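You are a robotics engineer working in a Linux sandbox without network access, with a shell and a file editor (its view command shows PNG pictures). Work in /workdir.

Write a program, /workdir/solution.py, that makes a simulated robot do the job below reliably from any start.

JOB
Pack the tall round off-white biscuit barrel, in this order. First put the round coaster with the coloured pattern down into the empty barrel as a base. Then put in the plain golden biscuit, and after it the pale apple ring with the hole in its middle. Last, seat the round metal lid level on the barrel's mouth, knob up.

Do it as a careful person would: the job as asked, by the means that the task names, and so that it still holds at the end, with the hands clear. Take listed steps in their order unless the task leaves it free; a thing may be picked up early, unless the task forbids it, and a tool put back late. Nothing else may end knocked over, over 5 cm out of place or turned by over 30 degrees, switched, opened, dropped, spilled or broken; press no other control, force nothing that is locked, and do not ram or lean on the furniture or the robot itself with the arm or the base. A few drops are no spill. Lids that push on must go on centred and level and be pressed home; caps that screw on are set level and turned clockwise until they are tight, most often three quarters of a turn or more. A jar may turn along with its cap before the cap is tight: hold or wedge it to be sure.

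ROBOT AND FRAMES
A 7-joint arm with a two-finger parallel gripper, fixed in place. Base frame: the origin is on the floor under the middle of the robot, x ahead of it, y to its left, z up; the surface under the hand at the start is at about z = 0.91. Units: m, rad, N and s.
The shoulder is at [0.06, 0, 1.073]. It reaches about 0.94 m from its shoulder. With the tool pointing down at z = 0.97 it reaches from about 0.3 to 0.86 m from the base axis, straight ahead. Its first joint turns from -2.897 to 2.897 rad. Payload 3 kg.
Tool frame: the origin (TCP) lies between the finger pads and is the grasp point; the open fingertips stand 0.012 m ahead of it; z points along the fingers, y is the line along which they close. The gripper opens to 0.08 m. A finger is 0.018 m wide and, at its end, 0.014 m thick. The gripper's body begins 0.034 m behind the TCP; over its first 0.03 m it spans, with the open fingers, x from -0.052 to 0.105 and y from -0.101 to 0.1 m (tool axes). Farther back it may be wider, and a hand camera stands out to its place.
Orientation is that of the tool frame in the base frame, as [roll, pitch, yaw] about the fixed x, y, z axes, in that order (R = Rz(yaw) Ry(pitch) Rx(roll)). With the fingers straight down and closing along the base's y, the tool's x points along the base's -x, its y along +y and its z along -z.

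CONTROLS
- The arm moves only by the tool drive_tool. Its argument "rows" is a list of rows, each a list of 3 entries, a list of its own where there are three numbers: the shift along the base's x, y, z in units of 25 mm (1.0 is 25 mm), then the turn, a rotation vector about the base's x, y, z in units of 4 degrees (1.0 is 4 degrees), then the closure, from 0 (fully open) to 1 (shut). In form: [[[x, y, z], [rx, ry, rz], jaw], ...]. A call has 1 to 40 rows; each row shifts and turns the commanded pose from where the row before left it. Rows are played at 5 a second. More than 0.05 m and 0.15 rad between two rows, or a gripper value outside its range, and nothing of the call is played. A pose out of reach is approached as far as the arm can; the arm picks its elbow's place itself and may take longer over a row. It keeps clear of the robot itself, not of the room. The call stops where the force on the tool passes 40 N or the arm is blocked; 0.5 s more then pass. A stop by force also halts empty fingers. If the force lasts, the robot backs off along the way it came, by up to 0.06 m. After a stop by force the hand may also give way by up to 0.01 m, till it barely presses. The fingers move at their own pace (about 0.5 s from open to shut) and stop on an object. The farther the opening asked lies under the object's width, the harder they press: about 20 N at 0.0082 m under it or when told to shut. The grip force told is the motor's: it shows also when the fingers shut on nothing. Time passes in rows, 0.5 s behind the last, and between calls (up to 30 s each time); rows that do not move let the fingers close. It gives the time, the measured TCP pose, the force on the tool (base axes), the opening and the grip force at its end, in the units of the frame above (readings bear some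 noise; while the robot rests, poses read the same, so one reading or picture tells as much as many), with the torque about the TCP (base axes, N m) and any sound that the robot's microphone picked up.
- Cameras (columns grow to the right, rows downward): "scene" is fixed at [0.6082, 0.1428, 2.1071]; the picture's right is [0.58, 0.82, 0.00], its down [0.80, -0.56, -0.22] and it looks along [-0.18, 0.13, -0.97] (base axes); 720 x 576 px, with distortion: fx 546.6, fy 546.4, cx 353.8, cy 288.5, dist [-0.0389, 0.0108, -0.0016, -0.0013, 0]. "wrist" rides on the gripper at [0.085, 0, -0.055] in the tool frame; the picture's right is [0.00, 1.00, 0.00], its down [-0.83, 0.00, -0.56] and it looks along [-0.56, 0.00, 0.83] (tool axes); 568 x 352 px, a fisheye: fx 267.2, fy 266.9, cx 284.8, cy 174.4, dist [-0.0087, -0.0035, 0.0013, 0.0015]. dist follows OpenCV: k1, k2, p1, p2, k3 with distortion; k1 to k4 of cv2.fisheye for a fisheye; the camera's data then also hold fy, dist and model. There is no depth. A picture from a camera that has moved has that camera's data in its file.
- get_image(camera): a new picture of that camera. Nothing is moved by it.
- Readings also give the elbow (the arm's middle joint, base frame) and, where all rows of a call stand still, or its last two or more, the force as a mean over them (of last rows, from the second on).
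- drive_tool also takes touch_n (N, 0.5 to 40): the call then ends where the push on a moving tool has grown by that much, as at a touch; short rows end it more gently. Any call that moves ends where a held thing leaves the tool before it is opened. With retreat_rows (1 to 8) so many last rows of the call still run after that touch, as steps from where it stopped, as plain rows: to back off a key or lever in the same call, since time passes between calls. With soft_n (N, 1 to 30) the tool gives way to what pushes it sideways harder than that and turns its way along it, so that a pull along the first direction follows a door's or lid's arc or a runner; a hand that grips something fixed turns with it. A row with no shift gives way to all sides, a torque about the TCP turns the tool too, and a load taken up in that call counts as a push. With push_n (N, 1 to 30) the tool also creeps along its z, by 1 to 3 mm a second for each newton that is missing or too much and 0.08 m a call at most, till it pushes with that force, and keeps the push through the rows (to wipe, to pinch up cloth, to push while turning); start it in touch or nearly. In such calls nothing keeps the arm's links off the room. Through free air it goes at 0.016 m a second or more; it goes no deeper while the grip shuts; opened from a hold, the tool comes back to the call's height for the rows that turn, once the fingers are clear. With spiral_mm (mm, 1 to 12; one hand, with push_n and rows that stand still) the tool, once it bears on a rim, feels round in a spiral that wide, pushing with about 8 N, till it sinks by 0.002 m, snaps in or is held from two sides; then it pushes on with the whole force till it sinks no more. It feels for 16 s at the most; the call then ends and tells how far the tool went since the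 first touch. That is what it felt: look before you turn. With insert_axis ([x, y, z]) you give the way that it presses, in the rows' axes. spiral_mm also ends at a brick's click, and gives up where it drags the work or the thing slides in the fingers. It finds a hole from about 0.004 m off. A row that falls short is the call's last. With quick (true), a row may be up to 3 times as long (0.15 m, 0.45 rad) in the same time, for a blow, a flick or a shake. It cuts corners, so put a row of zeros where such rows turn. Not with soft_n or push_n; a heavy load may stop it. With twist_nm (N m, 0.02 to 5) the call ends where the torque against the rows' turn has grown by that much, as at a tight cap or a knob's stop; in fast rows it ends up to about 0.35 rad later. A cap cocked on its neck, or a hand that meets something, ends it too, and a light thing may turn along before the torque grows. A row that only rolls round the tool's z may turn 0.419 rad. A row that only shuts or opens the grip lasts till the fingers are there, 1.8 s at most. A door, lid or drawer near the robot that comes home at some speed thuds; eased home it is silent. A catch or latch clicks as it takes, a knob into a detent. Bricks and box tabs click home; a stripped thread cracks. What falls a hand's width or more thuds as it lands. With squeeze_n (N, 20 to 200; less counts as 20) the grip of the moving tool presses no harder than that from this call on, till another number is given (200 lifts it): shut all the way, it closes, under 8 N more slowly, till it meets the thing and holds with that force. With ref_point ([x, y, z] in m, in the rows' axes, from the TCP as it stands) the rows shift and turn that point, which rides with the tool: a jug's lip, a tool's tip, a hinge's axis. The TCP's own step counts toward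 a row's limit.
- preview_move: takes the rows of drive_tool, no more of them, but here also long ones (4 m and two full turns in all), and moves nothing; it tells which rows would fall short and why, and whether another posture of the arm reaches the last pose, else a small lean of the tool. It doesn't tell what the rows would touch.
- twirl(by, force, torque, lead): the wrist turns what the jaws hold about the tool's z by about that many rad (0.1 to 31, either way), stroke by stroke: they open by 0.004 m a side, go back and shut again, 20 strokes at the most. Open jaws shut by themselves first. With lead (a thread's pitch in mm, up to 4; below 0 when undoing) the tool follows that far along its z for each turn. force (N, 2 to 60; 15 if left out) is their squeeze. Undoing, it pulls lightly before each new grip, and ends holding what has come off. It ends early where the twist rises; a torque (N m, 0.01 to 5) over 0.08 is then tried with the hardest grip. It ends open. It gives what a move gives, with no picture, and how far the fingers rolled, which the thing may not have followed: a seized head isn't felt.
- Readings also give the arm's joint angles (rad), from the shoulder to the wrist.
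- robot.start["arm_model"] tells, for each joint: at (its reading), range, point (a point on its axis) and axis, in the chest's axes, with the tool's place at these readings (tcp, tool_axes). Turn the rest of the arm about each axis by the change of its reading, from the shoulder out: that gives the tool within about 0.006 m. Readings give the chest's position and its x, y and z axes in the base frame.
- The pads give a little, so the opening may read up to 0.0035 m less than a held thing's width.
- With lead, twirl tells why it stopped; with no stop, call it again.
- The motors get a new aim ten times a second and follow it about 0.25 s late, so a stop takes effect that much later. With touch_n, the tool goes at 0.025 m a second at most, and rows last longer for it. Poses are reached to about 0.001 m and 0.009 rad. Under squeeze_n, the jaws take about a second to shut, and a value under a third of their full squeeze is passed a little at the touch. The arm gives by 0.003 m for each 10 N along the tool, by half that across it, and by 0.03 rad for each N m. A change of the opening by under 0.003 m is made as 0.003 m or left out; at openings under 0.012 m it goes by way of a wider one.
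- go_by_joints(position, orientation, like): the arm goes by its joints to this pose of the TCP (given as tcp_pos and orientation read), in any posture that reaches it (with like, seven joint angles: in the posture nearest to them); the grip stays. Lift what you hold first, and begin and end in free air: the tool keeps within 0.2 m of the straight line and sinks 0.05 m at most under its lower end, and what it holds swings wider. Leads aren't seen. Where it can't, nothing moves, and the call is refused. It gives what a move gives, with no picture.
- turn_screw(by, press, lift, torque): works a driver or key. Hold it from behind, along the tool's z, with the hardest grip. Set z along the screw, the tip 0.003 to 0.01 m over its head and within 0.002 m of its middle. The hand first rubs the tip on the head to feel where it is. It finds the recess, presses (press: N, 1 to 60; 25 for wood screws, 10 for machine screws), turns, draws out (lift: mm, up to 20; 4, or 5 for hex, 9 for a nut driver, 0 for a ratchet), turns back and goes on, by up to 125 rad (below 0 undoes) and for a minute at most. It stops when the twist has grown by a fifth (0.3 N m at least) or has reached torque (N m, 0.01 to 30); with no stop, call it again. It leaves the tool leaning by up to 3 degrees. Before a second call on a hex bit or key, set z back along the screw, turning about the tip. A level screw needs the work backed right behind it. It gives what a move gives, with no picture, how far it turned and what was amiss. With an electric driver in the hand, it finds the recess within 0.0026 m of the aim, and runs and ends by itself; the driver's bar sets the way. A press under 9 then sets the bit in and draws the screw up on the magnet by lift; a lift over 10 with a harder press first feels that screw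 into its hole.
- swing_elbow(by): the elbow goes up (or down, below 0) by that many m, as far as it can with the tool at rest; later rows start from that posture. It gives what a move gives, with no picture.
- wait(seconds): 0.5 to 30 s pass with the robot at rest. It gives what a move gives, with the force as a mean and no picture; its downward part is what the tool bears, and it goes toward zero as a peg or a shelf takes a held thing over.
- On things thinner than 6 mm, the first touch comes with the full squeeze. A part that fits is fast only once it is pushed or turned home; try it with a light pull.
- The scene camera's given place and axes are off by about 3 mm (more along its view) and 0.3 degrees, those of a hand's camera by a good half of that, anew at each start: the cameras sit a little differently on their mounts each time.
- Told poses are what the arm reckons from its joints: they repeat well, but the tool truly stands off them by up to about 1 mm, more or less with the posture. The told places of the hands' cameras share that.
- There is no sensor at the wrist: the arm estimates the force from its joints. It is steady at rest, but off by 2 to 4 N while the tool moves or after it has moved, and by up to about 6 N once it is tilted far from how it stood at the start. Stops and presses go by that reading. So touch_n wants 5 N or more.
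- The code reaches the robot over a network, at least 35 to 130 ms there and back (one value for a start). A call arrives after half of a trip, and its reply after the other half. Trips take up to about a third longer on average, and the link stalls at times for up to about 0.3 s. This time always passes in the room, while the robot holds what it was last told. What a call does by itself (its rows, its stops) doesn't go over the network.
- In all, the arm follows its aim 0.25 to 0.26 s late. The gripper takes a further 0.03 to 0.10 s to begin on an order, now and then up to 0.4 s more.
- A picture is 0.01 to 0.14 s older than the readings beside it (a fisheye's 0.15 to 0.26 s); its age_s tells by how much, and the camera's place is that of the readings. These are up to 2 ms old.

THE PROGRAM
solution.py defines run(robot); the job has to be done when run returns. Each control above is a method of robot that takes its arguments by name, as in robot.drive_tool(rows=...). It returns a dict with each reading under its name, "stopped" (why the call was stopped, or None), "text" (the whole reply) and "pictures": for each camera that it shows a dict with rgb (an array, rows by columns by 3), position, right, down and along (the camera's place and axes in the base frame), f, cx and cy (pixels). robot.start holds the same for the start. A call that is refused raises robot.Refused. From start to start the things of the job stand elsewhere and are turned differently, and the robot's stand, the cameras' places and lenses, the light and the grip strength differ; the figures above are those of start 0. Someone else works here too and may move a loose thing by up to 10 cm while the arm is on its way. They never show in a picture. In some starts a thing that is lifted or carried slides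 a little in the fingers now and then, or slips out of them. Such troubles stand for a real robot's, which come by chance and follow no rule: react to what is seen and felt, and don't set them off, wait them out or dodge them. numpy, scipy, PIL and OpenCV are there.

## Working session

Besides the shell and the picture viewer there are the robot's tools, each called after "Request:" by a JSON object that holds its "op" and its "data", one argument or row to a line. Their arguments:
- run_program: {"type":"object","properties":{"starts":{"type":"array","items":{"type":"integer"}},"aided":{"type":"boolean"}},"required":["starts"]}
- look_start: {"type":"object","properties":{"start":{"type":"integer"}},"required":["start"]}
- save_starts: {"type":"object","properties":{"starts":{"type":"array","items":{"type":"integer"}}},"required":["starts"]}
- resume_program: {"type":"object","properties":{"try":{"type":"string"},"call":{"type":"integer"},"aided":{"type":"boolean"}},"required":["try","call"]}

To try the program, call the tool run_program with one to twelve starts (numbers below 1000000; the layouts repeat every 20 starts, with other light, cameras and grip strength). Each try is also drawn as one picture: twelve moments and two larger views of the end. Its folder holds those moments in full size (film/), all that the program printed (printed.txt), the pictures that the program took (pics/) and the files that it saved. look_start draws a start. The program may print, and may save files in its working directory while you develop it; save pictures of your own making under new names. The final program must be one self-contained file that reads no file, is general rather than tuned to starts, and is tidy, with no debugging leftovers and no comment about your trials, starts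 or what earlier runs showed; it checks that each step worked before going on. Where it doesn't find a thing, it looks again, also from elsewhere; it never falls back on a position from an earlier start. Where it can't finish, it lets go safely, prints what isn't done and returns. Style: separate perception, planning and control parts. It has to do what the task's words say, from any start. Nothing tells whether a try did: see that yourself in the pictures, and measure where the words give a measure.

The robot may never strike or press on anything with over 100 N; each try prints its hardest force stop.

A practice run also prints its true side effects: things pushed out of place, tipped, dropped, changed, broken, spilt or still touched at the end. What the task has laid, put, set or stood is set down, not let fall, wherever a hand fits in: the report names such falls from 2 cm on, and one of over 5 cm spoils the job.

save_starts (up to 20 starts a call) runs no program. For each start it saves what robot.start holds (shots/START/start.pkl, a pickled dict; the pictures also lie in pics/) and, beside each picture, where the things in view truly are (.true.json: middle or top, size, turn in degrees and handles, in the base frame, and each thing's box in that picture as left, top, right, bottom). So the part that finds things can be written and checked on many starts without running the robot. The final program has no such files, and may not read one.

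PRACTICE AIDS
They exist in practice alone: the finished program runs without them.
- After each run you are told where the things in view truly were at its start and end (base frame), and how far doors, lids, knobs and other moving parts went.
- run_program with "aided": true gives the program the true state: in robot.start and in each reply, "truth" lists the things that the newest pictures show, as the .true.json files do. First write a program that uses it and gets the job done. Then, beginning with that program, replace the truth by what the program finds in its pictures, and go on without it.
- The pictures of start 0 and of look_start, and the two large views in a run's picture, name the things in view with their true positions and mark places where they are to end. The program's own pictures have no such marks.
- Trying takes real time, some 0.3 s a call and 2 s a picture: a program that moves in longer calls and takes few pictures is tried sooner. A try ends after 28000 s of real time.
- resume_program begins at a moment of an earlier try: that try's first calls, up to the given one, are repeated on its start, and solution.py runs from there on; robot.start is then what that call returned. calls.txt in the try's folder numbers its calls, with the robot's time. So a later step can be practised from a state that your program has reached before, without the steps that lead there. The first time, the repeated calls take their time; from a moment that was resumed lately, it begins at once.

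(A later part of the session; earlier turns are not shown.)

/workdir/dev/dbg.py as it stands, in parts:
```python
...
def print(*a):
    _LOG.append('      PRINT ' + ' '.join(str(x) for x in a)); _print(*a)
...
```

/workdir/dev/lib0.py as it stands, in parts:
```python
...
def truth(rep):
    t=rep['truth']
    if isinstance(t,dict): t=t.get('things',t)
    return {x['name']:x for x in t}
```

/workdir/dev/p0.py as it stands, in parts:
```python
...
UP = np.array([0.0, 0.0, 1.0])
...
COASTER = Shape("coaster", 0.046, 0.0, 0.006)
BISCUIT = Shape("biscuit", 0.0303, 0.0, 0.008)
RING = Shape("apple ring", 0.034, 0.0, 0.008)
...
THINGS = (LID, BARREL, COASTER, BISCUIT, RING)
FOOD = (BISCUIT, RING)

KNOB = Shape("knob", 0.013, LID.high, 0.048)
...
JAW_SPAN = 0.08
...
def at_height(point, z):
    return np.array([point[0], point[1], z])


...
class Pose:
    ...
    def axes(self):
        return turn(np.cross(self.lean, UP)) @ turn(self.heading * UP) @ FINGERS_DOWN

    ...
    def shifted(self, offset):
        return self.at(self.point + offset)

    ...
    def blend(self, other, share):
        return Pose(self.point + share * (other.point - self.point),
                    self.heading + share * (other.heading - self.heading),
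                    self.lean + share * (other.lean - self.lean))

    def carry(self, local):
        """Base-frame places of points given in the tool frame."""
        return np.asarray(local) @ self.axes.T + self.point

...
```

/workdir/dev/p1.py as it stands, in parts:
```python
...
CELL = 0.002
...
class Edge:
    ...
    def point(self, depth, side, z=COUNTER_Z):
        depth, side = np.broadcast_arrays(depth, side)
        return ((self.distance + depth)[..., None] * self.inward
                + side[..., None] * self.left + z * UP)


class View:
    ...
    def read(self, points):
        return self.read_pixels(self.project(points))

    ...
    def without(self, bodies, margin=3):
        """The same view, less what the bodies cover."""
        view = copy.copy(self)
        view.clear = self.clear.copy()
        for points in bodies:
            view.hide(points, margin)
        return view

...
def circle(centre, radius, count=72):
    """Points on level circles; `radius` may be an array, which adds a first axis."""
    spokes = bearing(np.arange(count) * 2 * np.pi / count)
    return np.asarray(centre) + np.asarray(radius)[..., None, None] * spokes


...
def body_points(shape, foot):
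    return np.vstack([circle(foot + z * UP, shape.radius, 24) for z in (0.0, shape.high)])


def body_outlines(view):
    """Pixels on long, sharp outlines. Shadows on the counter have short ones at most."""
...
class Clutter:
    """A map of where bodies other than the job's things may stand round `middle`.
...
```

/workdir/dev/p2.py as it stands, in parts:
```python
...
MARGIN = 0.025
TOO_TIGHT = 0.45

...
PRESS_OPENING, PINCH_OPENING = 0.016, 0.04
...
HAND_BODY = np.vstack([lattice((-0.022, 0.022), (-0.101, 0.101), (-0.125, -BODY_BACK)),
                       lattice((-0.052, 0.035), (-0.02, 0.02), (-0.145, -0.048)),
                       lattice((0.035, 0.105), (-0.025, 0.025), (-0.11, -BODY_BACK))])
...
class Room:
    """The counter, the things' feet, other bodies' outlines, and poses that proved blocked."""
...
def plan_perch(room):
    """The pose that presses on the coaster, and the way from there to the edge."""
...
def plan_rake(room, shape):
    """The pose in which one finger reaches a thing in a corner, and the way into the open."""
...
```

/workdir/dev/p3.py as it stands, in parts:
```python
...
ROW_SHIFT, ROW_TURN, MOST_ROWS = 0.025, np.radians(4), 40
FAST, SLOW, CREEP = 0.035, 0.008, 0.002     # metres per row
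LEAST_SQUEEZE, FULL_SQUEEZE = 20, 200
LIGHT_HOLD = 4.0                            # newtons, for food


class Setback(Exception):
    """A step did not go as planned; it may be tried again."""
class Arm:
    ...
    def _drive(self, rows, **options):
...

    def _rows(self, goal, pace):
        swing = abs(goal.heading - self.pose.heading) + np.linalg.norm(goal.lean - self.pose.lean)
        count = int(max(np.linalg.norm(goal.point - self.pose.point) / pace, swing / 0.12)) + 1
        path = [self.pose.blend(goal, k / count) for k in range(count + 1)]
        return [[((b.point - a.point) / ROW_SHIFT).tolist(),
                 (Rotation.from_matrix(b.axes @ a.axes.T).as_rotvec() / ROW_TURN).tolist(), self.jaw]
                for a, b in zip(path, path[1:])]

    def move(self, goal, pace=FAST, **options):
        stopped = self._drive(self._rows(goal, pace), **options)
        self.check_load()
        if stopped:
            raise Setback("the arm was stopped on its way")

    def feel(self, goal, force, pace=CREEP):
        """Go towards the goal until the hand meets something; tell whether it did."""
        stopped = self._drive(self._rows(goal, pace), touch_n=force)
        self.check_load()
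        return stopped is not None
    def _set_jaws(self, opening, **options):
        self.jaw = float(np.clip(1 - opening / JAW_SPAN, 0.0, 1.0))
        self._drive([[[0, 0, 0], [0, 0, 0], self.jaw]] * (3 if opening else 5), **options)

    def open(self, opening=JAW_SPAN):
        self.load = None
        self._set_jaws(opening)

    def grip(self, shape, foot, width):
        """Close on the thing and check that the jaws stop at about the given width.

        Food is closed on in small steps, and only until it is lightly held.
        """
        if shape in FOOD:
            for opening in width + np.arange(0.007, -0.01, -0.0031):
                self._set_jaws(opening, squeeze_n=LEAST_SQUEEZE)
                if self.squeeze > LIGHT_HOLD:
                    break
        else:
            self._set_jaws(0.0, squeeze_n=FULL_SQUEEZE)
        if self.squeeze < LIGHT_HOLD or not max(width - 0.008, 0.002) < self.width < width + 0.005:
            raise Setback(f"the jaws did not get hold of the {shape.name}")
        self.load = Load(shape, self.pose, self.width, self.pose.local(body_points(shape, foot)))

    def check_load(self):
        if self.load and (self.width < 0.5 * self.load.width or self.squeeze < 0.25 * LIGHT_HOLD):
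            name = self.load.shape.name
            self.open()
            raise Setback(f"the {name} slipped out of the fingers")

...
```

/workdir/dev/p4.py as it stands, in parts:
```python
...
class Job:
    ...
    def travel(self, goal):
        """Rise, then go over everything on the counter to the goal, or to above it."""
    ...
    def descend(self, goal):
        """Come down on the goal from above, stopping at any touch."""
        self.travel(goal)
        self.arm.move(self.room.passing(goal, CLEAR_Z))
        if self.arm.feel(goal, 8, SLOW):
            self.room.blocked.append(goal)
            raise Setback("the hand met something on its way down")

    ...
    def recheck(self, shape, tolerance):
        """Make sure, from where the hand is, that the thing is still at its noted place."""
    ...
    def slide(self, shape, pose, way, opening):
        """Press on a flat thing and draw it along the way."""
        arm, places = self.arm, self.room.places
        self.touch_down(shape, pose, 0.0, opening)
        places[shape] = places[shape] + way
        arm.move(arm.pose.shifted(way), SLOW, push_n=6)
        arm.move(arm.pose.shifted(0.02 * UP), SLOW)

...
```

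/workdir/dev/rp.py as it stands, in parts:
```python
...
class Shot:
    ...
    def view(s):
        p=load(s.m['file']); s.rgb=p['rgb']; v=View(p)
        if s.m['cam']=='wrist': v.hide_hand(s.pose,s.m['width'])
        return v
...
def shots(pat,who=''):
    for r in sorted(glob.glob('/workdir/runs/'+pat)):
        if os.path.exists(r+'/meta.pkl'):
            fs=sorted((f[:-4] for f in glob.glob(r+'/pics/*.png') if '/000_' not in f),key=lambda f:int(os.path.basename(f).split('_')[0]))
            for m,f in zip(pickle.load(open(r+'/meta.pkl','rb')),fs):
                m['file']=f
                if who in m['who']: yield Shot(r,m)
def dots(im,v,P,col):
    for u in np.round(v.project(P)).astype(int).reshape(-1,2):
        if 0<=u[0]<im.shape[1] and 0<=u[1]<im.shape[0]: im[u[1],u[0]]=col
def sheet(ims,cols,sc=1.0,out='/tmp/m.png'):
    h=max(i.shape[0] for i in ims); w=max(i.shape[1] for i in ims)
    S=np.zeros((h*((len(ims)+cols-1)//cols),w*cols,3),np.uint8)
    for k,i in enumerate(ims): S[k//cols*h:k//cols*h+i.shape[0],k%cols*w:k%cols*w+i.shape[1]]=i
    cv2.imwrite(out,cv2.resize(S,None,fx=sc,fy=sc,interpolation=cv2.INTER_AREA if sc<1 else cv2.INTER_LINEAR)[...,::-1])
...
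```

```bash
cd /workdir && cat dev/p4.py dev/dbg.py
```

```text
# =============================================================================
# The job
# =============================================================================

ATTEMPTS = 6


class Missing(Setback):
    """A thing is nowhere to be seen on the counter."""


class Job:
    def __init__(self, robot):
        self.arm = Arm(robot)
        self.room = None
        self.floor = None
        self.lifted = set()
        self.released = set()
        self.gauge = None
        self.over_mouth = None

    # ---- getting about -------------------------------------------------------

    def travel(self, goal):
        """Rise, then go over everything on the counter to the goal, or to above it."""
        arm, room = self.arm, self.room
        level = max(goal.point[2], TRAVEL_Z, arm.clear_height(goal))
        for z in (arm.clear_height(arm.pose), level):
            if arm.pose.point[2] < z - 0.005:
                arm.move(room.passing(arm.pose, z))
        arm.move(room.passing(goal, level))

    def descend(self, goal):
        """Come down on the goal from above, stopping at any touch."""
        self.travel(goal)
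        self.arm.move(self.room.passing(goal, CLEAR_Z))
        if self.arm.feel(goal, 8, SLOW):
            self.room.blocked.append(goal)
            raise Setback("the hand met something on its way down")

    # ---- keeping track of things ---------------------------------------------

    def search(self, view, shape, near=None):
        """The thing's foot on the counter, or None.

        What lies in the barrel does not count, and the lid looks like the barrel's floor.
        """
        places, other = self.room.places, LID if shape is BARREL else BARREL
        if other in places:
            view = view.without([body_points(other, places[other])])
        return find_thing(view, shape, self.room.edge, near)

    def follow(self, view, shape, last):
        """The thing's foot at or round the place where it last was, or None."""
        foot = confirm_thing(view, shape, last, 0.012)
        return self.search(view, shape, last) if foot is None else foot

    def take_stock(self):
        """Find the counter's edge and, roughly, whatever shows of the things."""
        view = View(self.arm.robot.start["pictures"]["scene"])
        edge = find_edge(view) or find_edge(self.arm.look("scene")) or find_edge(self.arm.look())
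        if edge is None:
            pose = self.arm.pose
            self.arm.move(replace(pose, point=turn(0.4 * UP) @ pose.point, heading=pose.heading + 0.4))
            raise Setback("the counter's edge is not in sight")
        self.room = Room(edge)
        for shape in THINGS:
            foot = self.search(view, shape)
            if foot is not None:
                self.room.places[shape] = foot

    def overlook(self, shape, place, slant):
        """Look down on the place; note the thing and its surroundings if it is there."""
        room = self.room
        self.travel(plan_look(room, place, slant))
        view = self.arm.look()
        for other, last in room.places.items():
            foot = self.follow(view, other, last)
            if foot is not None and gap(foot, last) > 0.015:
                room.places[other] = foot
        foot = self.search(view, shape, place)
        if foot is None:
            return None
        room.places[shape] = foot
        room.clutter = Clutter(view, room.edge, foot, room.places)
        return view

    def hints(self, shape):
        """Places at which the thing may be: where it was, then wherever it shows."""
        if shape in self.room.places:
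            yield self.room.places.pop(shape)
        for pose in plan_survey(self.room):
            for camera in ("wrist", "scene"):
                self.travel(pose)
                foot = self.search(self.arm.look(camera), shape)
                if foot is not None:
                    yield foot

    def locate(self, shape, slants=(0.0, 1.0, -1.0)):
        for place in self.hints(shape):
            for slant in slants:
                view = self.overlook(shape, place, slant)
                if view:
                    return view
        raise Missing(f"the {shape.name} is not to be seen on the counter")

    def recheck(self, shape, tolerance):
        """Make sure, from where the hand is, that the thing is still at its noted place."""
        expected = self.room.places[shape]
        view = self.arm.look()
        foot = confirm_thing(view, shape, expected)
        if foot is None or gap(foot, expected) > tolerance:
            raise Setback(f"the {shape.name} is no longer where it was")
        self.room.places[shape] = foot
        return view

    def centre_over_barrel(self, plan):
        """Go to the pose that `plan` gives for the barrel's place, until that place holds."""
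        places = self.room.places
        if BARREL not in places:
            self.locate(BARREL)
        for _ in range(5):
            self.travel(plan())
            view, expected = self.arm.look(), places[BARREL]
            foot = self.follow(view, BARREL, expected)
            if foot is None:
                self.locate(BARREL)
                continue
            places[BARREL] = foot
            if gap(foot, expected) < 0.004:
                return view
        raise Setback("the barrel's place is unclear")

    # ---- taking and leaving --------------------------------------------------

    def touch_down(self, shape, pose, height, opening):
        """Set the fingertips down at the pose, which goes with the thing's place."""
        arm = self.arm
        self.travel(pose)
        if abs(arm.width - opening) > 0.003:
            arm.open(opening)
        hover = (height + 0.018) * UP
        self.descend(pose.shifted(hover))
        planned = self.room.places[shape]
        self.recheck(shape, 0.01)
        pose = pose.shifted(self.room.places[shape] - planned)
        arm.move(pose.shifted(hover - 0.01 * UP), SLOW)
        touched = arm.feel(pose.shifted(-0.008 * UP), 5, CREEP / 2)
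        if not touched or abs(arm.pose.point[2] - pose.point[2]) > 0.0045:
            raise Setback(f"the fingers did not come to rest as expected at the {shape.name}")
        self.recheck(shape, 0.006)

    def slide(self, shape, pose, way, opening):
        """Press on a flat thing and draw it along the way."""
        arm, places = self.arm, self.room.places
        self.touch_down(shape, pose, 0.0, opening)
        places[shape] = places[shape] + way
        arm.move(arm.pose.shifted(way), SLOW, push_n=6)
        arm.move(arm.pose.shifted(0.02 * UP), SLOW)

    def take_from_above(self, shape, pose, height, width):
        arm = self.arm
        self.touch_down(shape, pose, height, JAW_SPAN)
        arm.move(arm.pose.shifted(0.0015 * UP))
        try:
            arm.grip(shape, self.room.places[shape], width)
        except Setback:
            arm.open()
            raise

    def lift(self):
        shape = self.arm.load.shape
        self.lifted.add(shape)
        del self.room.places[shape]
        self.arm.move(self.arm.pose.shifted(0.03 * UP), SLOW)

    def put_back(self):
        """Set the held thing down where it was taken from."""
        arm, load = self.arm, self.arm.load
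        self.travel(load.taken_at)
        arm.feel(load.taken_at.shifted(-0.002 * UP), 7, SLOW)
        self.room.places[load.shape] = at_height(load.taken_at.carry(load.points).mean(0), COUNTER_Z)
        self.let_go()

    def let_go(self):
        """Open, draw the fingers back along themselves and stand the hand up."""
        arm = self.arm
        sideways = np.linalg.norm(arm.pose.lean) > 1.0
        arm.open(PINCH_OPENING if sideways else JAW_SPAN)
        if sideways:
            arm.move(arm.pose.shifted(-0.05 * unit(arm.pose.lean)), SLOW)
            arm.move(arm.pose.raised(TRAVEL_Z))
            arm.move(replace(arm.pose, lean=np.zeros(3)))

    # ---- the coaster ---------------------------------------------------------

    def perch_coaster(self):
        """Draw the coaster to the counter's edge until it overhangs."""
        room = self.room
        for _ in range(4):
            view = self.locate(COASTER, (1.7, 0.0, -1.5))
            coaster = room.places[COASTER]
            if room.edge.depth(view.position) > 0.01:
                room.edge = fit_edge(view, room.edge, room.edge.side(coaster), 0.2) or room.edge
            if room.edge.depth(coaster) < PERCH_DEPTH + 0.005:
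                return
            self.slide(COASTER, *plan_perch(room), PRESS_OPENING)
        raise Setback("the coaster does not follow the fingers to the edge")

    def fetch_coaster(self):
        arm, room = self.arm, self.room
        self.perch_coaster()
        coaster = room.places[COASTER]
        pinch = plan_pinch(room, coaster, pinch_slant(room, coaster))
        before = pinch.shifted(-0.05 * unit(pinch.lean))
        self.travel(replace(before, lean=np.zeros(3)))
        arm.open(PINCH_OPENING)
        try:
            arm.move(before.raised(TRAVEL_Z))
            arm.move(before.shifted(0.06 * UP))
            arm.move(before, SLOW, touch_n=10)
            if arm.feel(pinch, 8, SLOW):
                arm.move(arm.pose.shifted(-0.002 * unit(pinch.lean)))
            arm.grip(COASTER, coaster, COASTER.high)
            self.lift()
            arm.move(arm.pose.raised(COASTER_CARRY_Z))
        except Setback:
            if not arm.load:
                self.let_go()
            raise
        over, _ = plan_drop(room, COASTER, 0.0)
        arm.move(over.at(room.edge.point(0.08, room.edge.side(coaster), COASTER_CARRY_Z)))

    # ---- the steps -----------------------------------------------------------

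    def fetch_flat(self, shape):
        """Take the thing by its rim; rake it out first from where the hand does not fit."""
        room = self.room
        for may_rake in (True, True, False):
            self.locate(shape)
            pose = plan_grip(room, shape)
            if not may_rake or room.tightness(pose, JAW_SPAN, shape) < TOO_TIGHT:
                break
            self.slide(shape, *plan_rake(room, shape), JAW_SPAN)
        self.take_from_above(shape, pose, shape.high, 2 * shape.radius)
        self.lift()

    def drop_in(self, shape):
        arm, room = self.arm, self.room
        lean = lean_of(arm.load.taken_at)
        self.centre_over_barrel(lambda: plan_drop(room, shape, lean)[0])
        over, inside = plan_drop(room, shape, lean)
        arm.move(over, SLOW)
        arm.feel(inside, 6, SLOW)
        if arm.pose.point[2] > inside.point[2] + 0.008:
            raise Setback(f"the {shape.name} met something at the barrel's mouth")
        self.recheck(BARREL, 0.012)
        arm.open(arm.width + (0.025 if shape is COASTER else 0.008))
        self.released.add(shape)
        arm.move(inside.raised(CLEAR_Z), SLOW)

    def read_floor(self):
        view = self.centre_over_barrel(lambda: plan_view_inside(self.room))
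        return barrel_floor(view, self.room.places[BARREL])

    def has_arrived(self, shape):
        """Whether the barrel's floor shows something new of about the thing's size."""
        floor = self.read_floor()
        if changed_area(self.floor, floor) < 0.3 * np.pi * shape.radius ** 2:
            return False
        self.floor = floor
        return True

    def pack(self, shape):
        if not self.arm.load:
            if self.floor is None:
                self.floor = self.read_floor()
            try:
                self.fetch_coaster() if shape is COASTER else self.fetch_flat(shape)
            except Missing:
                if shape in self.lifted and self.has_arrived(shape):
                    return
                if shape not in self.released:
                    raise
                print(f"The {shape.name} was let go inside the barrel and is nowhere else.")
                self.floor = None
                return
        self.drop_in(shape)
        if not self.has_arrived(shape):
            raise Setback(f"the {shape.name} does not show inside the barrel")

    # ---- the lid -------------------------------------------------------------

    def gauge_lid(self, guess=None):
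        lid = self.gauge.measure(self.arm.look(), self.arm.pose, guess)
        if lid is None:
            raise Setback("the lid is not where it should be")
        return lid

    def fetch_lid(self):
        """Note the barrel's place while nothing hides it, then pick the lid up."""
        arm, room = self.arm, self.room
        if LID not in room.places:
            self.locate(LID)
        _, over = plan_lid(room)

        def over_mouth():
            return over.at(at_height(room.places[BARREL], over.point[2]))

        self.centre_over_barrel(over_mouth)
        self.over_mouth = over_mouth()
        self.locate(LID)
        if gap(room.places[BARREL], self.over_mouth.point) > 0.015:
            raise Setback("the barrel is no longer where it was")
        knob, _ = plan_lid(room, [lean_of(over)])
        self.take_from_above(LID, knob, KNOB.high - KNOB.low, 2 * KNOB.radius)
        view = self.recheck(LID, 0.008)
        self.gauge = LidGauge(view, arm.pose, room.places[LID] + LID.high * UP)
        self.lift()
        self.travel(self.over_mouth)

    def lid_on_barrel(self):
        """The lid, measured from close by, if it lies on the barrel, level or not; else None."""
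        arm, room = self.arm, self.room
        self.travel(plan_look(room, self.over_mouth.point))
        lid = find_lid_on_rim(arm.look(), arm.pose, self.gauge, room.edge, self.over_mouth.point)
        if lid is None:
            return None
        self.travel(self.over_mouth.at(lid[0] + 0.045 * UP))
        return self.gauge_lid(lid)

    def retake_lid(self, lid):
        """Lift the lid off the rim by its knob."""
        arm, (top, _) = self.arm, lid
        arm.open(2 * KNOB.radius + 0.02)
        arm.feel(self.over_mouth.at(tips_on(top + 0.002 * UP, lean_of(self.over_mouth))), 5)
        self.gauge_lid(lid)
        arm.grip(LID, top - LID.high * UP, 2 * KNOB.radius)
        arm.move(arm.pose.shifted(0.02 * UP), SLOW)

    def seat_lid(self):
        """Lower the lid into the mouth. Where it rides on the rim, it tilts the way to go."""
        arm, aim, step = self.arm, self.over_mouth.point, np.zeros(3)
        for _ in range(6):
            seat = plan_seat(arm.pose, self.gauge_lid(), aim)
            arm.move(seat.shifted(0.016 * UP), SLOW)
            if not arm.feel(seat.shifted(-0.008 * UP), 6):
                break
            arm.feel(arm.pose.shifted(-0.01 * UP), 12)
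            lid = self.gauge_lid()
            if is_seated(lid):
                return
            arm.move(seat.shifted(0.018 * UP), SLOW)
            downhill = unit(at_height(lid[1], 0.0))
            step = downhill * (0.0008 if downhill @ step < 0 else 0.0015)
            aim = aim + step
        raise Setback("the lid does not sink into the barrel's mouth")

    def close_barrel(self):
        arm = self.arm
        if arm.load:
            self.put_back()
        lid = self.lid_on_barrel() if self.gauge else None
        if lid is None:
            self.fetch_lid()
        elif is_seated(lid):
            return
        else:
            self.retake_lid(lid)
        self.seat_lid()
        arm.open()
        arm.move(arm.pose.shifted(-0.035 * arm.pose.axes[:, 2]), SLOW)
        if not is_seated(self.gauge_lid((at_height(self.over_mouth.point, SEATED_TOP_Z), UP))):
            raise Setback("the lid does not lie level on the barrel")

    def stand_clear(self):
        if self.arm.load:
            self.put_back()
        edge = self.room.edge
        self.travel(self.arm.pose.raised(TRAVEL_Z + 0.04))
        self.travel(within_reach(self.arm.pose.at(edge.point(-0.06, edge.side(self.arm.pose.point), TRAVEL_Z + 0.06))))


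def persevere(step, *arguments):
    """Try the step until it works; tell whether it did."""
    for _ in range(ATTEMPTS):
        try:
            step(*arguments)
            return True
        except Setback as setback:
            print(f"Setback: {setback}.")
    return False


def run(robot):
    job = Job(robot)
    steps = [("find the counter", job.take_stock),
             ("put the coaster into the barrel", job.pack, COASTER),
             ("put in the biscuit", job.pack, BISCUIT),
             ("put in the apple ring", job.pack, RING),
             ("seat the lid", job.close_barrel)]
    while steps and persevere(*steps[0][1:]):
        steps.pop(0)
    if job.room:
        persevere(job.stand_clear)
    if steps:
        print("Not done: " + "; ".join(step[0] for step in steps) + ".")
    else:
        print("The barrel is packed and closed.")


# ---- development only ----
import pickle, inspect
np.set_printoptions(precision=4, suppress=True, linewidth=200)
_LOG = []; _META = []
def note(*a):
    _LOG.append('      NOTE ' + ' '.join(str(x) for x in a))
def _who():
    return '>'.join(f.function for f in inspect.stack(0)[2:9][::-1] if f.function not in ('run', '_run', 'persevere', '_drive', 'call', '<module>', 'main'))
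class Spy:
    def __init__(s, r):
        s.r = r; s.start = r.start; s.Refused = r.Refused; s.n = 0; s.last = r.start
    def __getattr__(s, name):
        def call(**kw):
            s.n += 1
            rep = getattr(s.r, name)(**kw)
            if name == 'get_image':
                T = {t['name']: t for t in rep.get('truth', [])}
                _META.append(dict(n=s.n, cam=kw['camera'], who=_who(), pos=s.last['tcp_pos'], ori=s.last['orientation'], width=s.last['width'], truth=T))
                _LOG.append(f"{s.n:3d} PIC {kw['camera']} {_who()} " + ' '.join(f"{k.split()[-1]}{t['centre']}" + (f"tilt{t['tilt']}" if t.get('tilt') else '') for k, t in T.items() if k in ('coaster', 'biscuit', 'apple ring', 'biscuit barrel', 'biscuit barrel lid')))
            else:
                s.last = rep
                heard = [l for l in rep['text'].split('\n') if l.startswith('heard')]
                opts = {k: v for k, v in kw.items() if k != 'rows'}
                _LOG.append(f"{s.n:3d} [{rep['time_s']:.0f}] {_who()} {opts or ''} p={rep['tcp_pos']} F={rep['force']} w={rep['width']} g={rep['gripper_force']} {(rep['stopped'] or '')[:90]} {heard or ''}")
            return rep
        return call
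_run = run
_print = print
def print(*a):
    _LOG.append('      PRINT ' + ' '.join(str(x) for x in a)); _print(*a)
def _wrap(fn):
    def g(*a, **k):
        r = fn(*a, **k)
        if fn.__name__ in ('find_thing', 'confirm_thing'): note(fn.__name__, a[1].name, r)
        elif fn.__name__ == 'measure': note('gauge', None if r is None else r.ravel())
        else: note(fn.__name__, r)
        return r
    return g
for _f in ('find_thing', 'confirm_thing', 'fit_edge', 'plan_grip', 'plan_perch', 'plan_rake', 'plan_lid', 'changed_area'):
    globals()[_f] = _wrap(globals()[_f])
LidGauge.measure = _wrap(LidGauge.measure)
def run(robot):
    try:
        _run(Spy(robot))
    finally:
        open('log.txt', 'w').write('\n'.join(_LOG) + '\n'); pickle.dump(_META, open('meta.pkl', 'wb'))
```

```bash
cd /workdir && cat dev/x3.py; echo ------; cat dev/x6.py; echo -----; ls runs | tail -30; cat dev/lg.sh; cat dev/sm.py
```

```text
def run(robot):
    spy=Spy(robot); job=Job(spy); arm=job.arm
    try:
        v=arm.look('scene'); job.room=Room(find_edge(v)); e=job.room.edge
        for sh in THINGS:
            f=job.search(v,sh)
            if f is not None: job.room.places[sh]=f
        job.room.places[BISCUIT]=np.array([.24,.8,COUNTER_Z])
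        print(persevere(job.pack,BISCUIT))
        for k in range(0):
            job.locate(RING); a=job.room.places[RING]
            p,way=plan_rake(job.room,RING)
            job.slide(RING,p,way,JAW_SPAN); job.locate(RING); print('ring way',way,'went',job.room.places[RING]-a)
    except Setback as s: print(s)
    finally:
        open('log.txt', 'w').write('\n'.join(_LOG) + '\n'); pickle.dump(_META, open('meta.pkl', 'wb'))
------

def run(robot):
    spy=Spy(robot); job=Job(spy); arm=job.arm
    try:
        job.take_stock(); room=job.room; e=room.edge
        job.travel(Pose(e.point(-0.0,0.1,LOOK_Z),wrist_heading(e.angle,e.point(0,0.1)),np.zeros(3)))
        e=fit_edge(arm.look(),e,0.1,0.2) or e; print(e)
        for back in (0.045,0.064,0.09):
            out=[]
            for h in (-90,-60,-30,-15,0,15,30,60,90):
                p=Pose(e.point(-0.135,0.1,COUNTER_Z-back),e.angle+np.radians(h),np.zeros(3))
                arm.move(p.raised(1.0)); arm.move(p)
                arm.feel(p.shifted(0.12*e.inward),6,0.004)
                out.append('%d:%.1f'%(h,-1000*e.depth(arm.pose.point)))
                arm.move(p); arm.move(p.raised(1.0))
            print(back,' '.join(out))
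    except Setback as s: print(s)
    finally:
        open('log.txt', 'w').write('\n'.join(_LOG) + '\n'); pickle.dump(_META, open('meta.pkl', 'wb'))
-----
019_start15
019_start17
019_start18
019_start8
019_start9
020_start0
020_start1
020_start11
020_start12
020_start16
020_start19
020_start2
020_start3
020_start5
020_start6
021_start17
022_start17
023_start14
023_start17
023_start7
023_start8
024_start10
024_start3
024_start5
024_start7
025_start0
025_start5
026_start3
026_start5
027_start6
#!/bin/bash
# compact log of calls FROM..TO: lg.sh run from to [all]
python3 - "$@" <<'P'
import sys,re
run=sys.argv[1]; a=int(sys.argv[2]); b=int(sys.argv[3]); full=len(sys.argv)>4
n=0; last={}
for l in open(run+'/log.txt'):
    l=l.rstrip(); m=re.match(r' *(\d+) ',l)
    if m: n=int(m.group(1))
    if ' PIC ' in l:
        ts=re.findall(r'(\w+)(\[[^\]]*\](?:tilt\d+)?)',l); ch=[k+v.replace(' ','') for k,v in ts if last.get(k)!=v]; last.update(ts)
        w=l.split(); l=f"{n} PIC{'' if w[2]=='wrist' else ' scene'} {'>'.join(w[3].split('>')[-3:-1])} "+' '.join(ch)
    elif m:
        if not full and not ('stopped' in l or 'heard' in l or '>grip' in l): continue
        l=re.sub(r'\S*>(\w+>\w+) ',r'\1 ',l,count=1); l=re.sub(r'the force on the tool changed.*?(\[.heard.*|$)',r'TOUCH \1',l)
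    elif not full and ' None' in l and ('confirm_thing' in l): continue
    if a<=n<=b: print(re.sub(r' +',' ',l.replace('array','').replace('np.float64','').replace('NOTE ','').replace('_thing',''))[:190])
P
exec(open('/workdir/dev/rp.py').read())
import re
for r in sorted(glob.glob('/workdir/runs/'+sys.argv[1])):
    L=open(r+'/log.txt').read(); M=pickle.load(open(r+'/meta.pkl','rb')); last={}
    for m in M:
        if 'read_floor' in m['who'] or 'close_barrel' in m['who']: last.update(m['truth'])
    b=last.get(N[BARREL]); o=[]
    for sh in (COASTER,BISCUIT,RING):
        t=last.get(N[sh])
        if t and b: o.append('%s r%2.0f z%.0f t%d'%(sh.name[:3],1000*gap(t['centre'],b['centre']),1000*(t['centre'][2]-.91),t['tilt']))
    g=re.findall(r'>grip>_set_jaws.* g=([\d.]+)',L); g=[x for x in g if float(x)>3]
    print(os.path.basename(r),' | '.join(o),'seats',L.count("seat_lid>feel {'touch_n': 6}"),'drags',L.count('push_n'),'grips',' '.join(g),'chg',' '.join(re.findall(r'changed_area (\S{1,6})',L)),'setbacks',L.count('Setback'))
```

```bash
cd /workdir/dev && mkdir -p bak4 && cp p*.py bak4/ && python3 - <<'E'
import re
def sub(f,a,b):
    s=open(f).read(); assert s.count(a)==1,(f,a,s.count(a)); open(f,'w').write(s.replace(a,b))
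sub('p0.py','FOOD = (BISCUIT, RING)\n','FOOD = {BISCUIT: 0.0014, RING: 0.005}    # the jaws close this far under its width\n')
sub('p3.py','LIGHT_HOLD = 4.0                            # newtons, for food\n','LEAST_HOLD = 2.5                            # newtons\n')
sub('p3.py','''    def _rows(self, goal, pace):
        swing = abs(goal.heading - self.pose.heading) + np.linalg.norm(goal.lean - self.pose.lean)
        count = int(max(np.linalg.norm(goal.point - self.pose.point) / pace, swing / 0.12)) + 1
        path = [self.pose.blend(goal, k / count) for k in range(count + 1)]
        return [[((b.point - a.point) / ROW_SHIFT).tolist(),
                 (Rotation.from_matrix(b.axes @ a.axes.T).as_rotvec() / ROW_TURN).tolist(), self.jaw]
                for a, b in zip(path, path[1:])]

    def move(self, goal, pace=FAST, **options):
        stopped = self._drive(self._rows(goal, pace), **options)
        self.check_load()
        if stopped:
            raise Setback("the arm was stopped on its way")

    def feel(self, goal, force, pace=CREEP):
        """Go towards the goal until the hand meets something; tell whether it did."""
        stopped = self._drive(self._rows(goal, pace), touch_n=force)
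''','''    def _rows(self, legs):
        path = [self.pose]
        for goal, pace in legs:
            start = path[-1]
            swing = abs(goal.heading - start.heading) + np.linalg.norm(goal.lean - start.lean)
            count = int(max(np.linalg.norm(goal.point - start.point) / pace, swing / 0.12)) + 1
            path += [start.blend(goal, (k + 1) / count) for k in range(count)]
        return [[((b.point - a.point) / ROW_SHIFT).tolist(),
                 (Rotation.from_matrix(b.axes @ a.axes.T).as_rotvec() / ROW_TURN).tolist(), self.jaw]
                for a, b in zip(path, path[1:])]

    def stroke(self, legs, **options):
        """Go through several goals, each at its own pace, without a halt."""
        stopped = self._drive(self._rows(legs), **options)
        self.check_load()
        if stopped:
            raise Setback("the arm was stopped on its way")

    def move(self, goal, pace=FAST, **options):
        self.stroke([(goal, pace)], **options)

    def feel(self, goal, force, pace=CREEP):
        """Go towards the goal until the hand meets something; tell whether it did."""
        stopped = self._drive(self._rows([(goal, pace)]), touch_n=force)
''')
sub('p3.py','''        Food is closed on in small steps, and only until it is lightly held.
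        """
        if shape in FOOD:
            for opening in width + np.arange(0.007, -0.01, -0.0031):
                self._set_jaws(opening, squeeze_n=LEAST_SQUEEZE)
                if self.squeeze > LIGHT_HOLD:
                    break
        else:
            self._set_jaws(0.0, squeeze_n=FULL_SQUEEZE)
        if self.squeeze < LIGHT_HOLD or''','''        Food is closed on in steps, and only until it is lightly held.
        """
        if shape in FOOD:
            for opening in width + np.array([0.003, -FOOD[shape], -FOOD[shape] - 0.0031]):
                self._set_jaws(opening, squeeze_n=LEAST_SQUEEZE)
                if self.squeeze > LEAST_HOLD:
                    break
        else:
            self._set_jaws(0.0, squeeze_n=FULL_SQUEEZE)
        if self.squeeze < LEAST_HOLD or''')
sub('p3.py','self.squeeze < 0.25 * LIGHT_HOLD','self.squeeze < 0.4 * LEAST_HOLD')
sub('p2.py','TOO_TIGHT = 0.45','TOO_TIGHT = 2.0')
s=open('p4.py').read()
a=s.index('    def touch_down('); b=s.index('    def take_from_above')
s=s[:a]+'''    def hover_over(self, shape, pose, height, opening):
        """Come down to just over the pose, which goes with the thing's place; return it made exact."""
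        arm = self.arm
        self.travel(pose)
        if abs(arm.width - opening) > 0.003:
            arm.open(opening)
        self.descend(pose.shifted((height + 0.018) * UP))
        planned = self.room.places[shape]
        self.recheck(shape, 0.01)
        pose = pose.shifted(self.room.places[shape] - planned)
        arm.move(pose.shifted((height + 0.008) * UP), SLOW)
        return pose

    def touch_down(self, shape, pose, height, opening):
        """Set the fingertips down at the pose, beside or on a part of the given height."""
        pose = self.hover_over(shape, pose, height, opening)
        touched = self.arm.feel(pose.shifted(-0.008 * UP), 5, CREEP / 2)
        if not touched or abs(self.arm.pose.point[2] - pose.point[2]) > 0.0045:
            raise Setback(f"the fingers did not come to rest as expected at the {shape.name}")
        self.recheck(shape, 0.006)

    def drag_coaster(self):
        arm, places = self.arm, self.room.places
        pose, way = plan_perch(self.room)
        self.touch_down(COASTER, pose, 0.0, PRESS_OPENING)
        places[COASTER] = places[COASTER] + way
        arm.move(arm.pose.shifted(way), SLOW, push_n=6)
        arm.move(arm.pose.shifted(0.02 * UP), SLOW)

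    def rake(self, shape):
        """Draw food into the open with one fingertip, which sinks too little to crush it."""
        places = self.room.places
        pose, way = plan_rake(self.room, shape)
        pose = self.hover_over(shape, pose, 0.0, JAW_SPAN).shifted(-0.0008 * UP)
        places[shape] = places[shape] + way
        self.arm.stroke([(pose, CREEP / 2), (pose.shifted(way), SLOW), (pose.shifted(way + 0.02 * UP), SLOW)])

'''+s[b:]
s=s.replace("self.slide(COASTER, *plan_perch(room), PRESS_OPENING)","self.drag_coaster()").replace("self.slide(shape, *plan_rake(room, shape), JAW_SPAN)","self.rake(shape)")
open('p4.py','w').write(s)
E
cat t23.py; cat rp.py; cat t22.py
```

```text
exec(open('rp.py').read())
# grip tightness on recorded overlooks, with the true clearance
def true_clear(pose,w,T,shape):
    P=np.vstack([pose.carry(HAND_BODY),pose.carry(np.vstack([box_corners((-.009,.009),(s*w/2,s*(w/2+.014)),(-.008,.012)) for s in(-1,1)]))]); best=(9,'')
    for n,t in T.items():
        if 'foot_top_z' not in t or n==N[shape] or not .9<t['foot_top_z'][0]<1.0 or t['foot_top_z'][1]<.93: continue
        d=P[:,:2]-t['centre'][:2]; a=np.radians(t['yaw']); sx,sy=np.array(t['size'][:2])/2
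        if abs(sx-sy)<.003: h=np.linalg.norm(d,axis=1)-sx
        else: h=outside(abs(d@[np.cos(a),np.sin(a)])-sx+.012,abs(d@[-np.sin(a),np.cos(a)])-sy+.012)-.012
        if n=='kettle': h=np.linalg.norm(d,axis=1)-.085
        if n==N[LID]: t=dict(t,foot_top_z=[0,.937]); n='lid'
        best=min(best,(outside(h,P[:,2]-t['foot_top_z'][1]).min(),n))
    return '%3.0f %s'%(1000*best[0],best[1][-6:])
for pat in sys.argv[1:]:
  for s in shots(pat,'fetch_flat>locate>overlook'):
    P=s.places(); F=[k for k in FOOD if k in P and gap(P[k],s.pose.point)<.17]
    if not F: continue
    sh=min(F,key=lambda k:gap(P[k],s.pose.point)); v=s.view()
    room=Room(s.edge); room.places=P; room.clutter=Clutter(v,s.edge,P[sh],P)
    g=plan_grip(room,sh); t=room.tightness(g,JAW_SPAN,sh)
    o='%s %s tight %.2f h%.0f l%.2f true %s'%(s.tag,sh.name[:4],t,np.degrees(g.heading-s.edge.angle),lean_of(g),true_clear(g,.08,s.truth,sh))
    if t>TOO_TIGHT:
        t0=time.time(); p,way=plan_rake(room,sh)
        o+=' | rake way %.0f h%.0f l%.2f tight %.2f true %s (%.1fs)'%(np.degrees(angle_of(way)-s.edge.angle),np.degrees(p.heading-s.edge.angle),lean_of(p),room.tightness(p,.08,sh),true_clear(p,.08,s.truth,sh),time.time()-t0)
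    if t>0.02 or int(o.split('true')[1].split()[0])<25: print(o)
import sys,time,pickle,glob,os
exec(''.join(open(f'/workdir/dev/p{k}.py').read() for k in range(5)))
from cam import load
np.set_printoptions(precision=3,suppress=True,linewidth=200)
N={BARREL:'biscuit barrel',LID:'biscuit barrel lid',COASTER:'coaster',BISCUIT:'biscuit',RING:'apple ring'}
E=pickle.load(open('/workdir/dev/edges.pkl','rb'))
class Shot:
    def __init__(s,run,m):
        s.run=run; s.m=m; s.who=m['who']; s.n=m['n']; s.truth=m['truth']; s.tag='%s#%d'%(os.path.basename(run),s.n)
        s.edge=Edge(*E[int(run.split('start')[1].split('_')[0])%20])
        s.pose=Pose.from_axes(m['pos'],Rotation.from_euler('xyz',m['ori']).as_matrix())
    def view(s):
        p=load(s.m['file']); s.rgb=p['rgb']; v=View(p)
        if s.m['cam']=='wrist': v.hide_hand(s.pose,s.m['width'])
        return v
    def foot(s,sh):
        t=s.truth.get(N[sh])
        return None if t is None else at_height(t['centre'],t['foot_top_z'][0])
    def places(s):
        return {sh:s.foot(sh) for sh in THINGS if s.foot(sh) is not None and s.foot(sh)[2]<0.912}
def shots(pat,who=''):
    for r in sorted(glob.glob('/workdir/runs/'+pat)):
        if os.path.exists(r+'/meta.pkl'):
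            fs=sorted((f[:-4] for f in glob.glob(r+'/pics/*.png') if '/000_' not in f),key=lambda f:int(os.path.basename(f).split('_')[0]))
            for m,f in zip(pickle.load(open(r+'/meta.pkl','rb')),fs):
                m['file']=f
                if who in m['who']: yield Shot(r,m)
def dots(im,v,P,col):
    for u in np.round(v.project(P)).astype(int).reshape(-1,2):
        if 0<=u[0]<im.shape[1] and 0<=u[1]<im.shape[0]: im[u[1],u[0]]=col
def sheet(ims,cols,sc=1.0,out='/tmp/m.png'):
    h=max(i.shape[0] for i in ims); w=max(i.shape[1] for i in ims)
    S=np.zeros((h*((len(ims)+cols-1)//cols),w*cols,3),np.uint8)
    for k,i in enumerate(ims): S[k//cols*h:k//cols*h+i.shape[0],k%cols*w:k%cols*w+i.shape[1]]=i
    cv2.imwrite(out,cv2.resize(S,None,fx=sc,fy=sc,interpolation=cv2.INTER_AREA if sc<1 else cv2.INTER_LINEAR)[...,::-1])
def label(im,t): cv2.putText(im,t,(3,12),0,0.45,(0,255,255),1); return im
exec(open('t21.py').read().split("ts=np.arange")[0])
ts=np.arange(-.19,-.04,.02)
def best2(c,w,leans,sides):
    r=[]
    for h in H:
        for l in leans:
            for s in sides:
              for a in np.radians([-135,-90,-180]):
                p=Pose(np.zeros(3),h,l*bearing(h))
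                p=p.at(tips_on(np.r_[c,.008]+.02*bearing(a),l)-s*(w/2+.007)*p.axes[:,1]); r.append((clear(p,w),np.degrees(h),l,s))
    return max(r)
for name,w,leans,sides in (('one finger upright',.08,(0,),(-1,1)),('one finger leaning',.08,(-.5,-.25,0,.25,.45),(-1,1))):
    print(name,ts)
    for n in np.arange(.06,.25,.02):
        print(' n%.2f '%n+' '.join('%4d'%(1000*best2([n,t],w,leans,sides)[0]) if sd(np.array([n,t,0]))>.03 else '   .' for t in ts))
    print(best2([.156,-.102],w,leans,sides))
```

```bash
cd /workdir/dev && python3 t23.py '019*' '020*' '021*' '022*' > /tmp/a.txt; cat /tmp/a.txt | cut -c1-170
```

```text
019_start13#72 appl tight 0.04 h119 l0.15 true  18 lid
019_start15#45 bisc tight 0.07 h60 l0.25 true  16 bowl
019_start15#76 appl tight 0.01 h-54 l-0.10 true  21 lid
019_start17#45 bisc tight 0.13 h57 l0.25 true  24 bowl
019_start17#55 bisc tight 18.68 h59 l0.40 true -15 bowl | rake way -130 h8 l0.00 tight 3.35 true -16 bowl (0.9s)
019_start17#63 bisc tight 18.48 h59 l0.55 true -16 bowl | rake way -130 h18 l0.10 tight 3.11 true -17 bowl (0.8s)
019_start17#71 bisc tight 15.39 h59 l0.45 true -15 bowl | rake way -130 h18 l0.10 tight 3.59 true -17 bowl (0.8s)
019_start17#79 bisc tight 17.66 h59 l0.50 true -15 bowl | rake way -130 h8 l0.00 tight 3.29 true -15 bowl (0.8s)
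019_start17#87 bisc tight 22.97 h49 l0.35 true -24 bowl | rake way -130 h8 l0.10 tight 3.15 true -12 bowl (0.8s)
019_start18#81 appl tight 0.03 h103 l0.20 true  32 kettle
019_start9#45 bisc tight 0.05 h55 l0.15 true  32 bowl
019_start9#74 appl tight 0.02 h42 l0.10 true  29 barrel
020_start0#45 bisc tight 0.18 h55 l0.25 true  30 bowl
020_start12#57 bisc tight 0.00 h61 l0.10 true  24 bowl
020_start12#86 appl tight 0.93 h120 l0.30 true  14 kettle
020_start16#45 bisc tight 0.84 h56 l0.30 true  16 bowl
020_start16#54 bisc tight 0.60 h56 l0.30 true  16 bowl
020_start16#62 bisc tight 0.65 h56 l0.30 true  16 bowl
020_start16#70 bisc tight 0.78 h56 l0.30 true  17 bowl
020_start16#78 bisc tight 0.47 h56 l0.30 true  17 bowl
020_start16#86 bisc tight 0.84 h56 l0.30 true  17 bowl
020_start19#45 bisc tight 0.07 h52 l0.25 true  19 bowl
020_start2#45 bisc tight 0.05 h66 l0.25 true  21 bowl
020_start3#43 bisc tight 0.06 h58 l0.25 true  26 bowl
020_start3#72 appl tight 0.01 h-37 l-0.05 true  22 lid
020_start6#43 bisc tight 0.02 h51 l0.15 true  26 bowl
022_start17#8 bisc tight 15.33 h59 l0.55 true -16 bowl | rake way -130 h78 l0.40 tight 2.44 true   1 bowl (0.8s)
022_start17#16 bisc tight 16.53 h59 l0.40 true -15 bowl | rake way -130 h8 l0.00 tight 3.29 true -15 bowl (0.8s)
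022_start17#24 bisc tight 17.86 h59 l0.45 true -14 bowl | rake way -130 h8 l0.10 tight 3.43 true -15 bowl (0.8s)
022_start17#32 bisc tight 21.30 h59 l0.40 true -13 bowl | rake way -130 h8 l0.10 tight 3.30 true -14 bowl (0.8s)
022_start17#46 bisc tight 0.23 h47 l0.30 true  23 bowl
```

```bash
cd /workdir/dev && cat > t28.py <<'E'
exec(open('rp.py').read())
ims=[]
for s in shots('019_start17','fetch_flat>locate>overlook'):
    if s.n not in (55,): continue
    P=s.places(); sh=BISCUIT; v=s.view()
    im=s.rgb.copy(); im[body_outlines(v.without([body_points(k,f+.002*UP) for k,f in P.items()],6))]=(255,0,0)
    b=[t for n,t in s.truth.items() if 'bowl' in n][0]; print(b, P[sh], v.position)
    dots(im,v,circle(at_height(b['centre'],b['foot_top_z'][1]),b['size'][0]/2,200),(0,255,0))
    room=Room(s.edge); room.places=P; room.clutter=c=Clutter(v,s.edge,P[sh],P)
    p,way=plan_rake(room,sh)
    m=np.dstack([np.uint8(c.distances>0)*200]*3)
    def put(Q,col):
        for q in ((Q[:,:2]-c.corner)/CELL).astype(int):
            if 0<=q[0]<260 and 0<=q[1]<260: m[q[0],q[1]]=col
    put(circle(np.array(b['centre']),b['size'][0]/2,200),(0,255,0)); put(p.carry(HAND_BODY),(0,0,255)); put(circle(P[sh],.03),(255,150,0)); put(v.position[None],(255,0,255))
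    ims+=[im,cv2.resize(m,None,fx=1.35,fy=1.35,interpolation=0)]
sheet(ims,2,1.6)
E
python3 t28.py
```

```text
{'name': 'bowl', 'centre': [0.149, 0.856, 0.958], 'size': [0.15, 0.15, 0.096], 'yaw': 45.0, 'tilt': 0, 'foot_top_z': [0.91, 1.006]} [0.239 0.807 0.91 ] [0.151 0.602 1.285]
```

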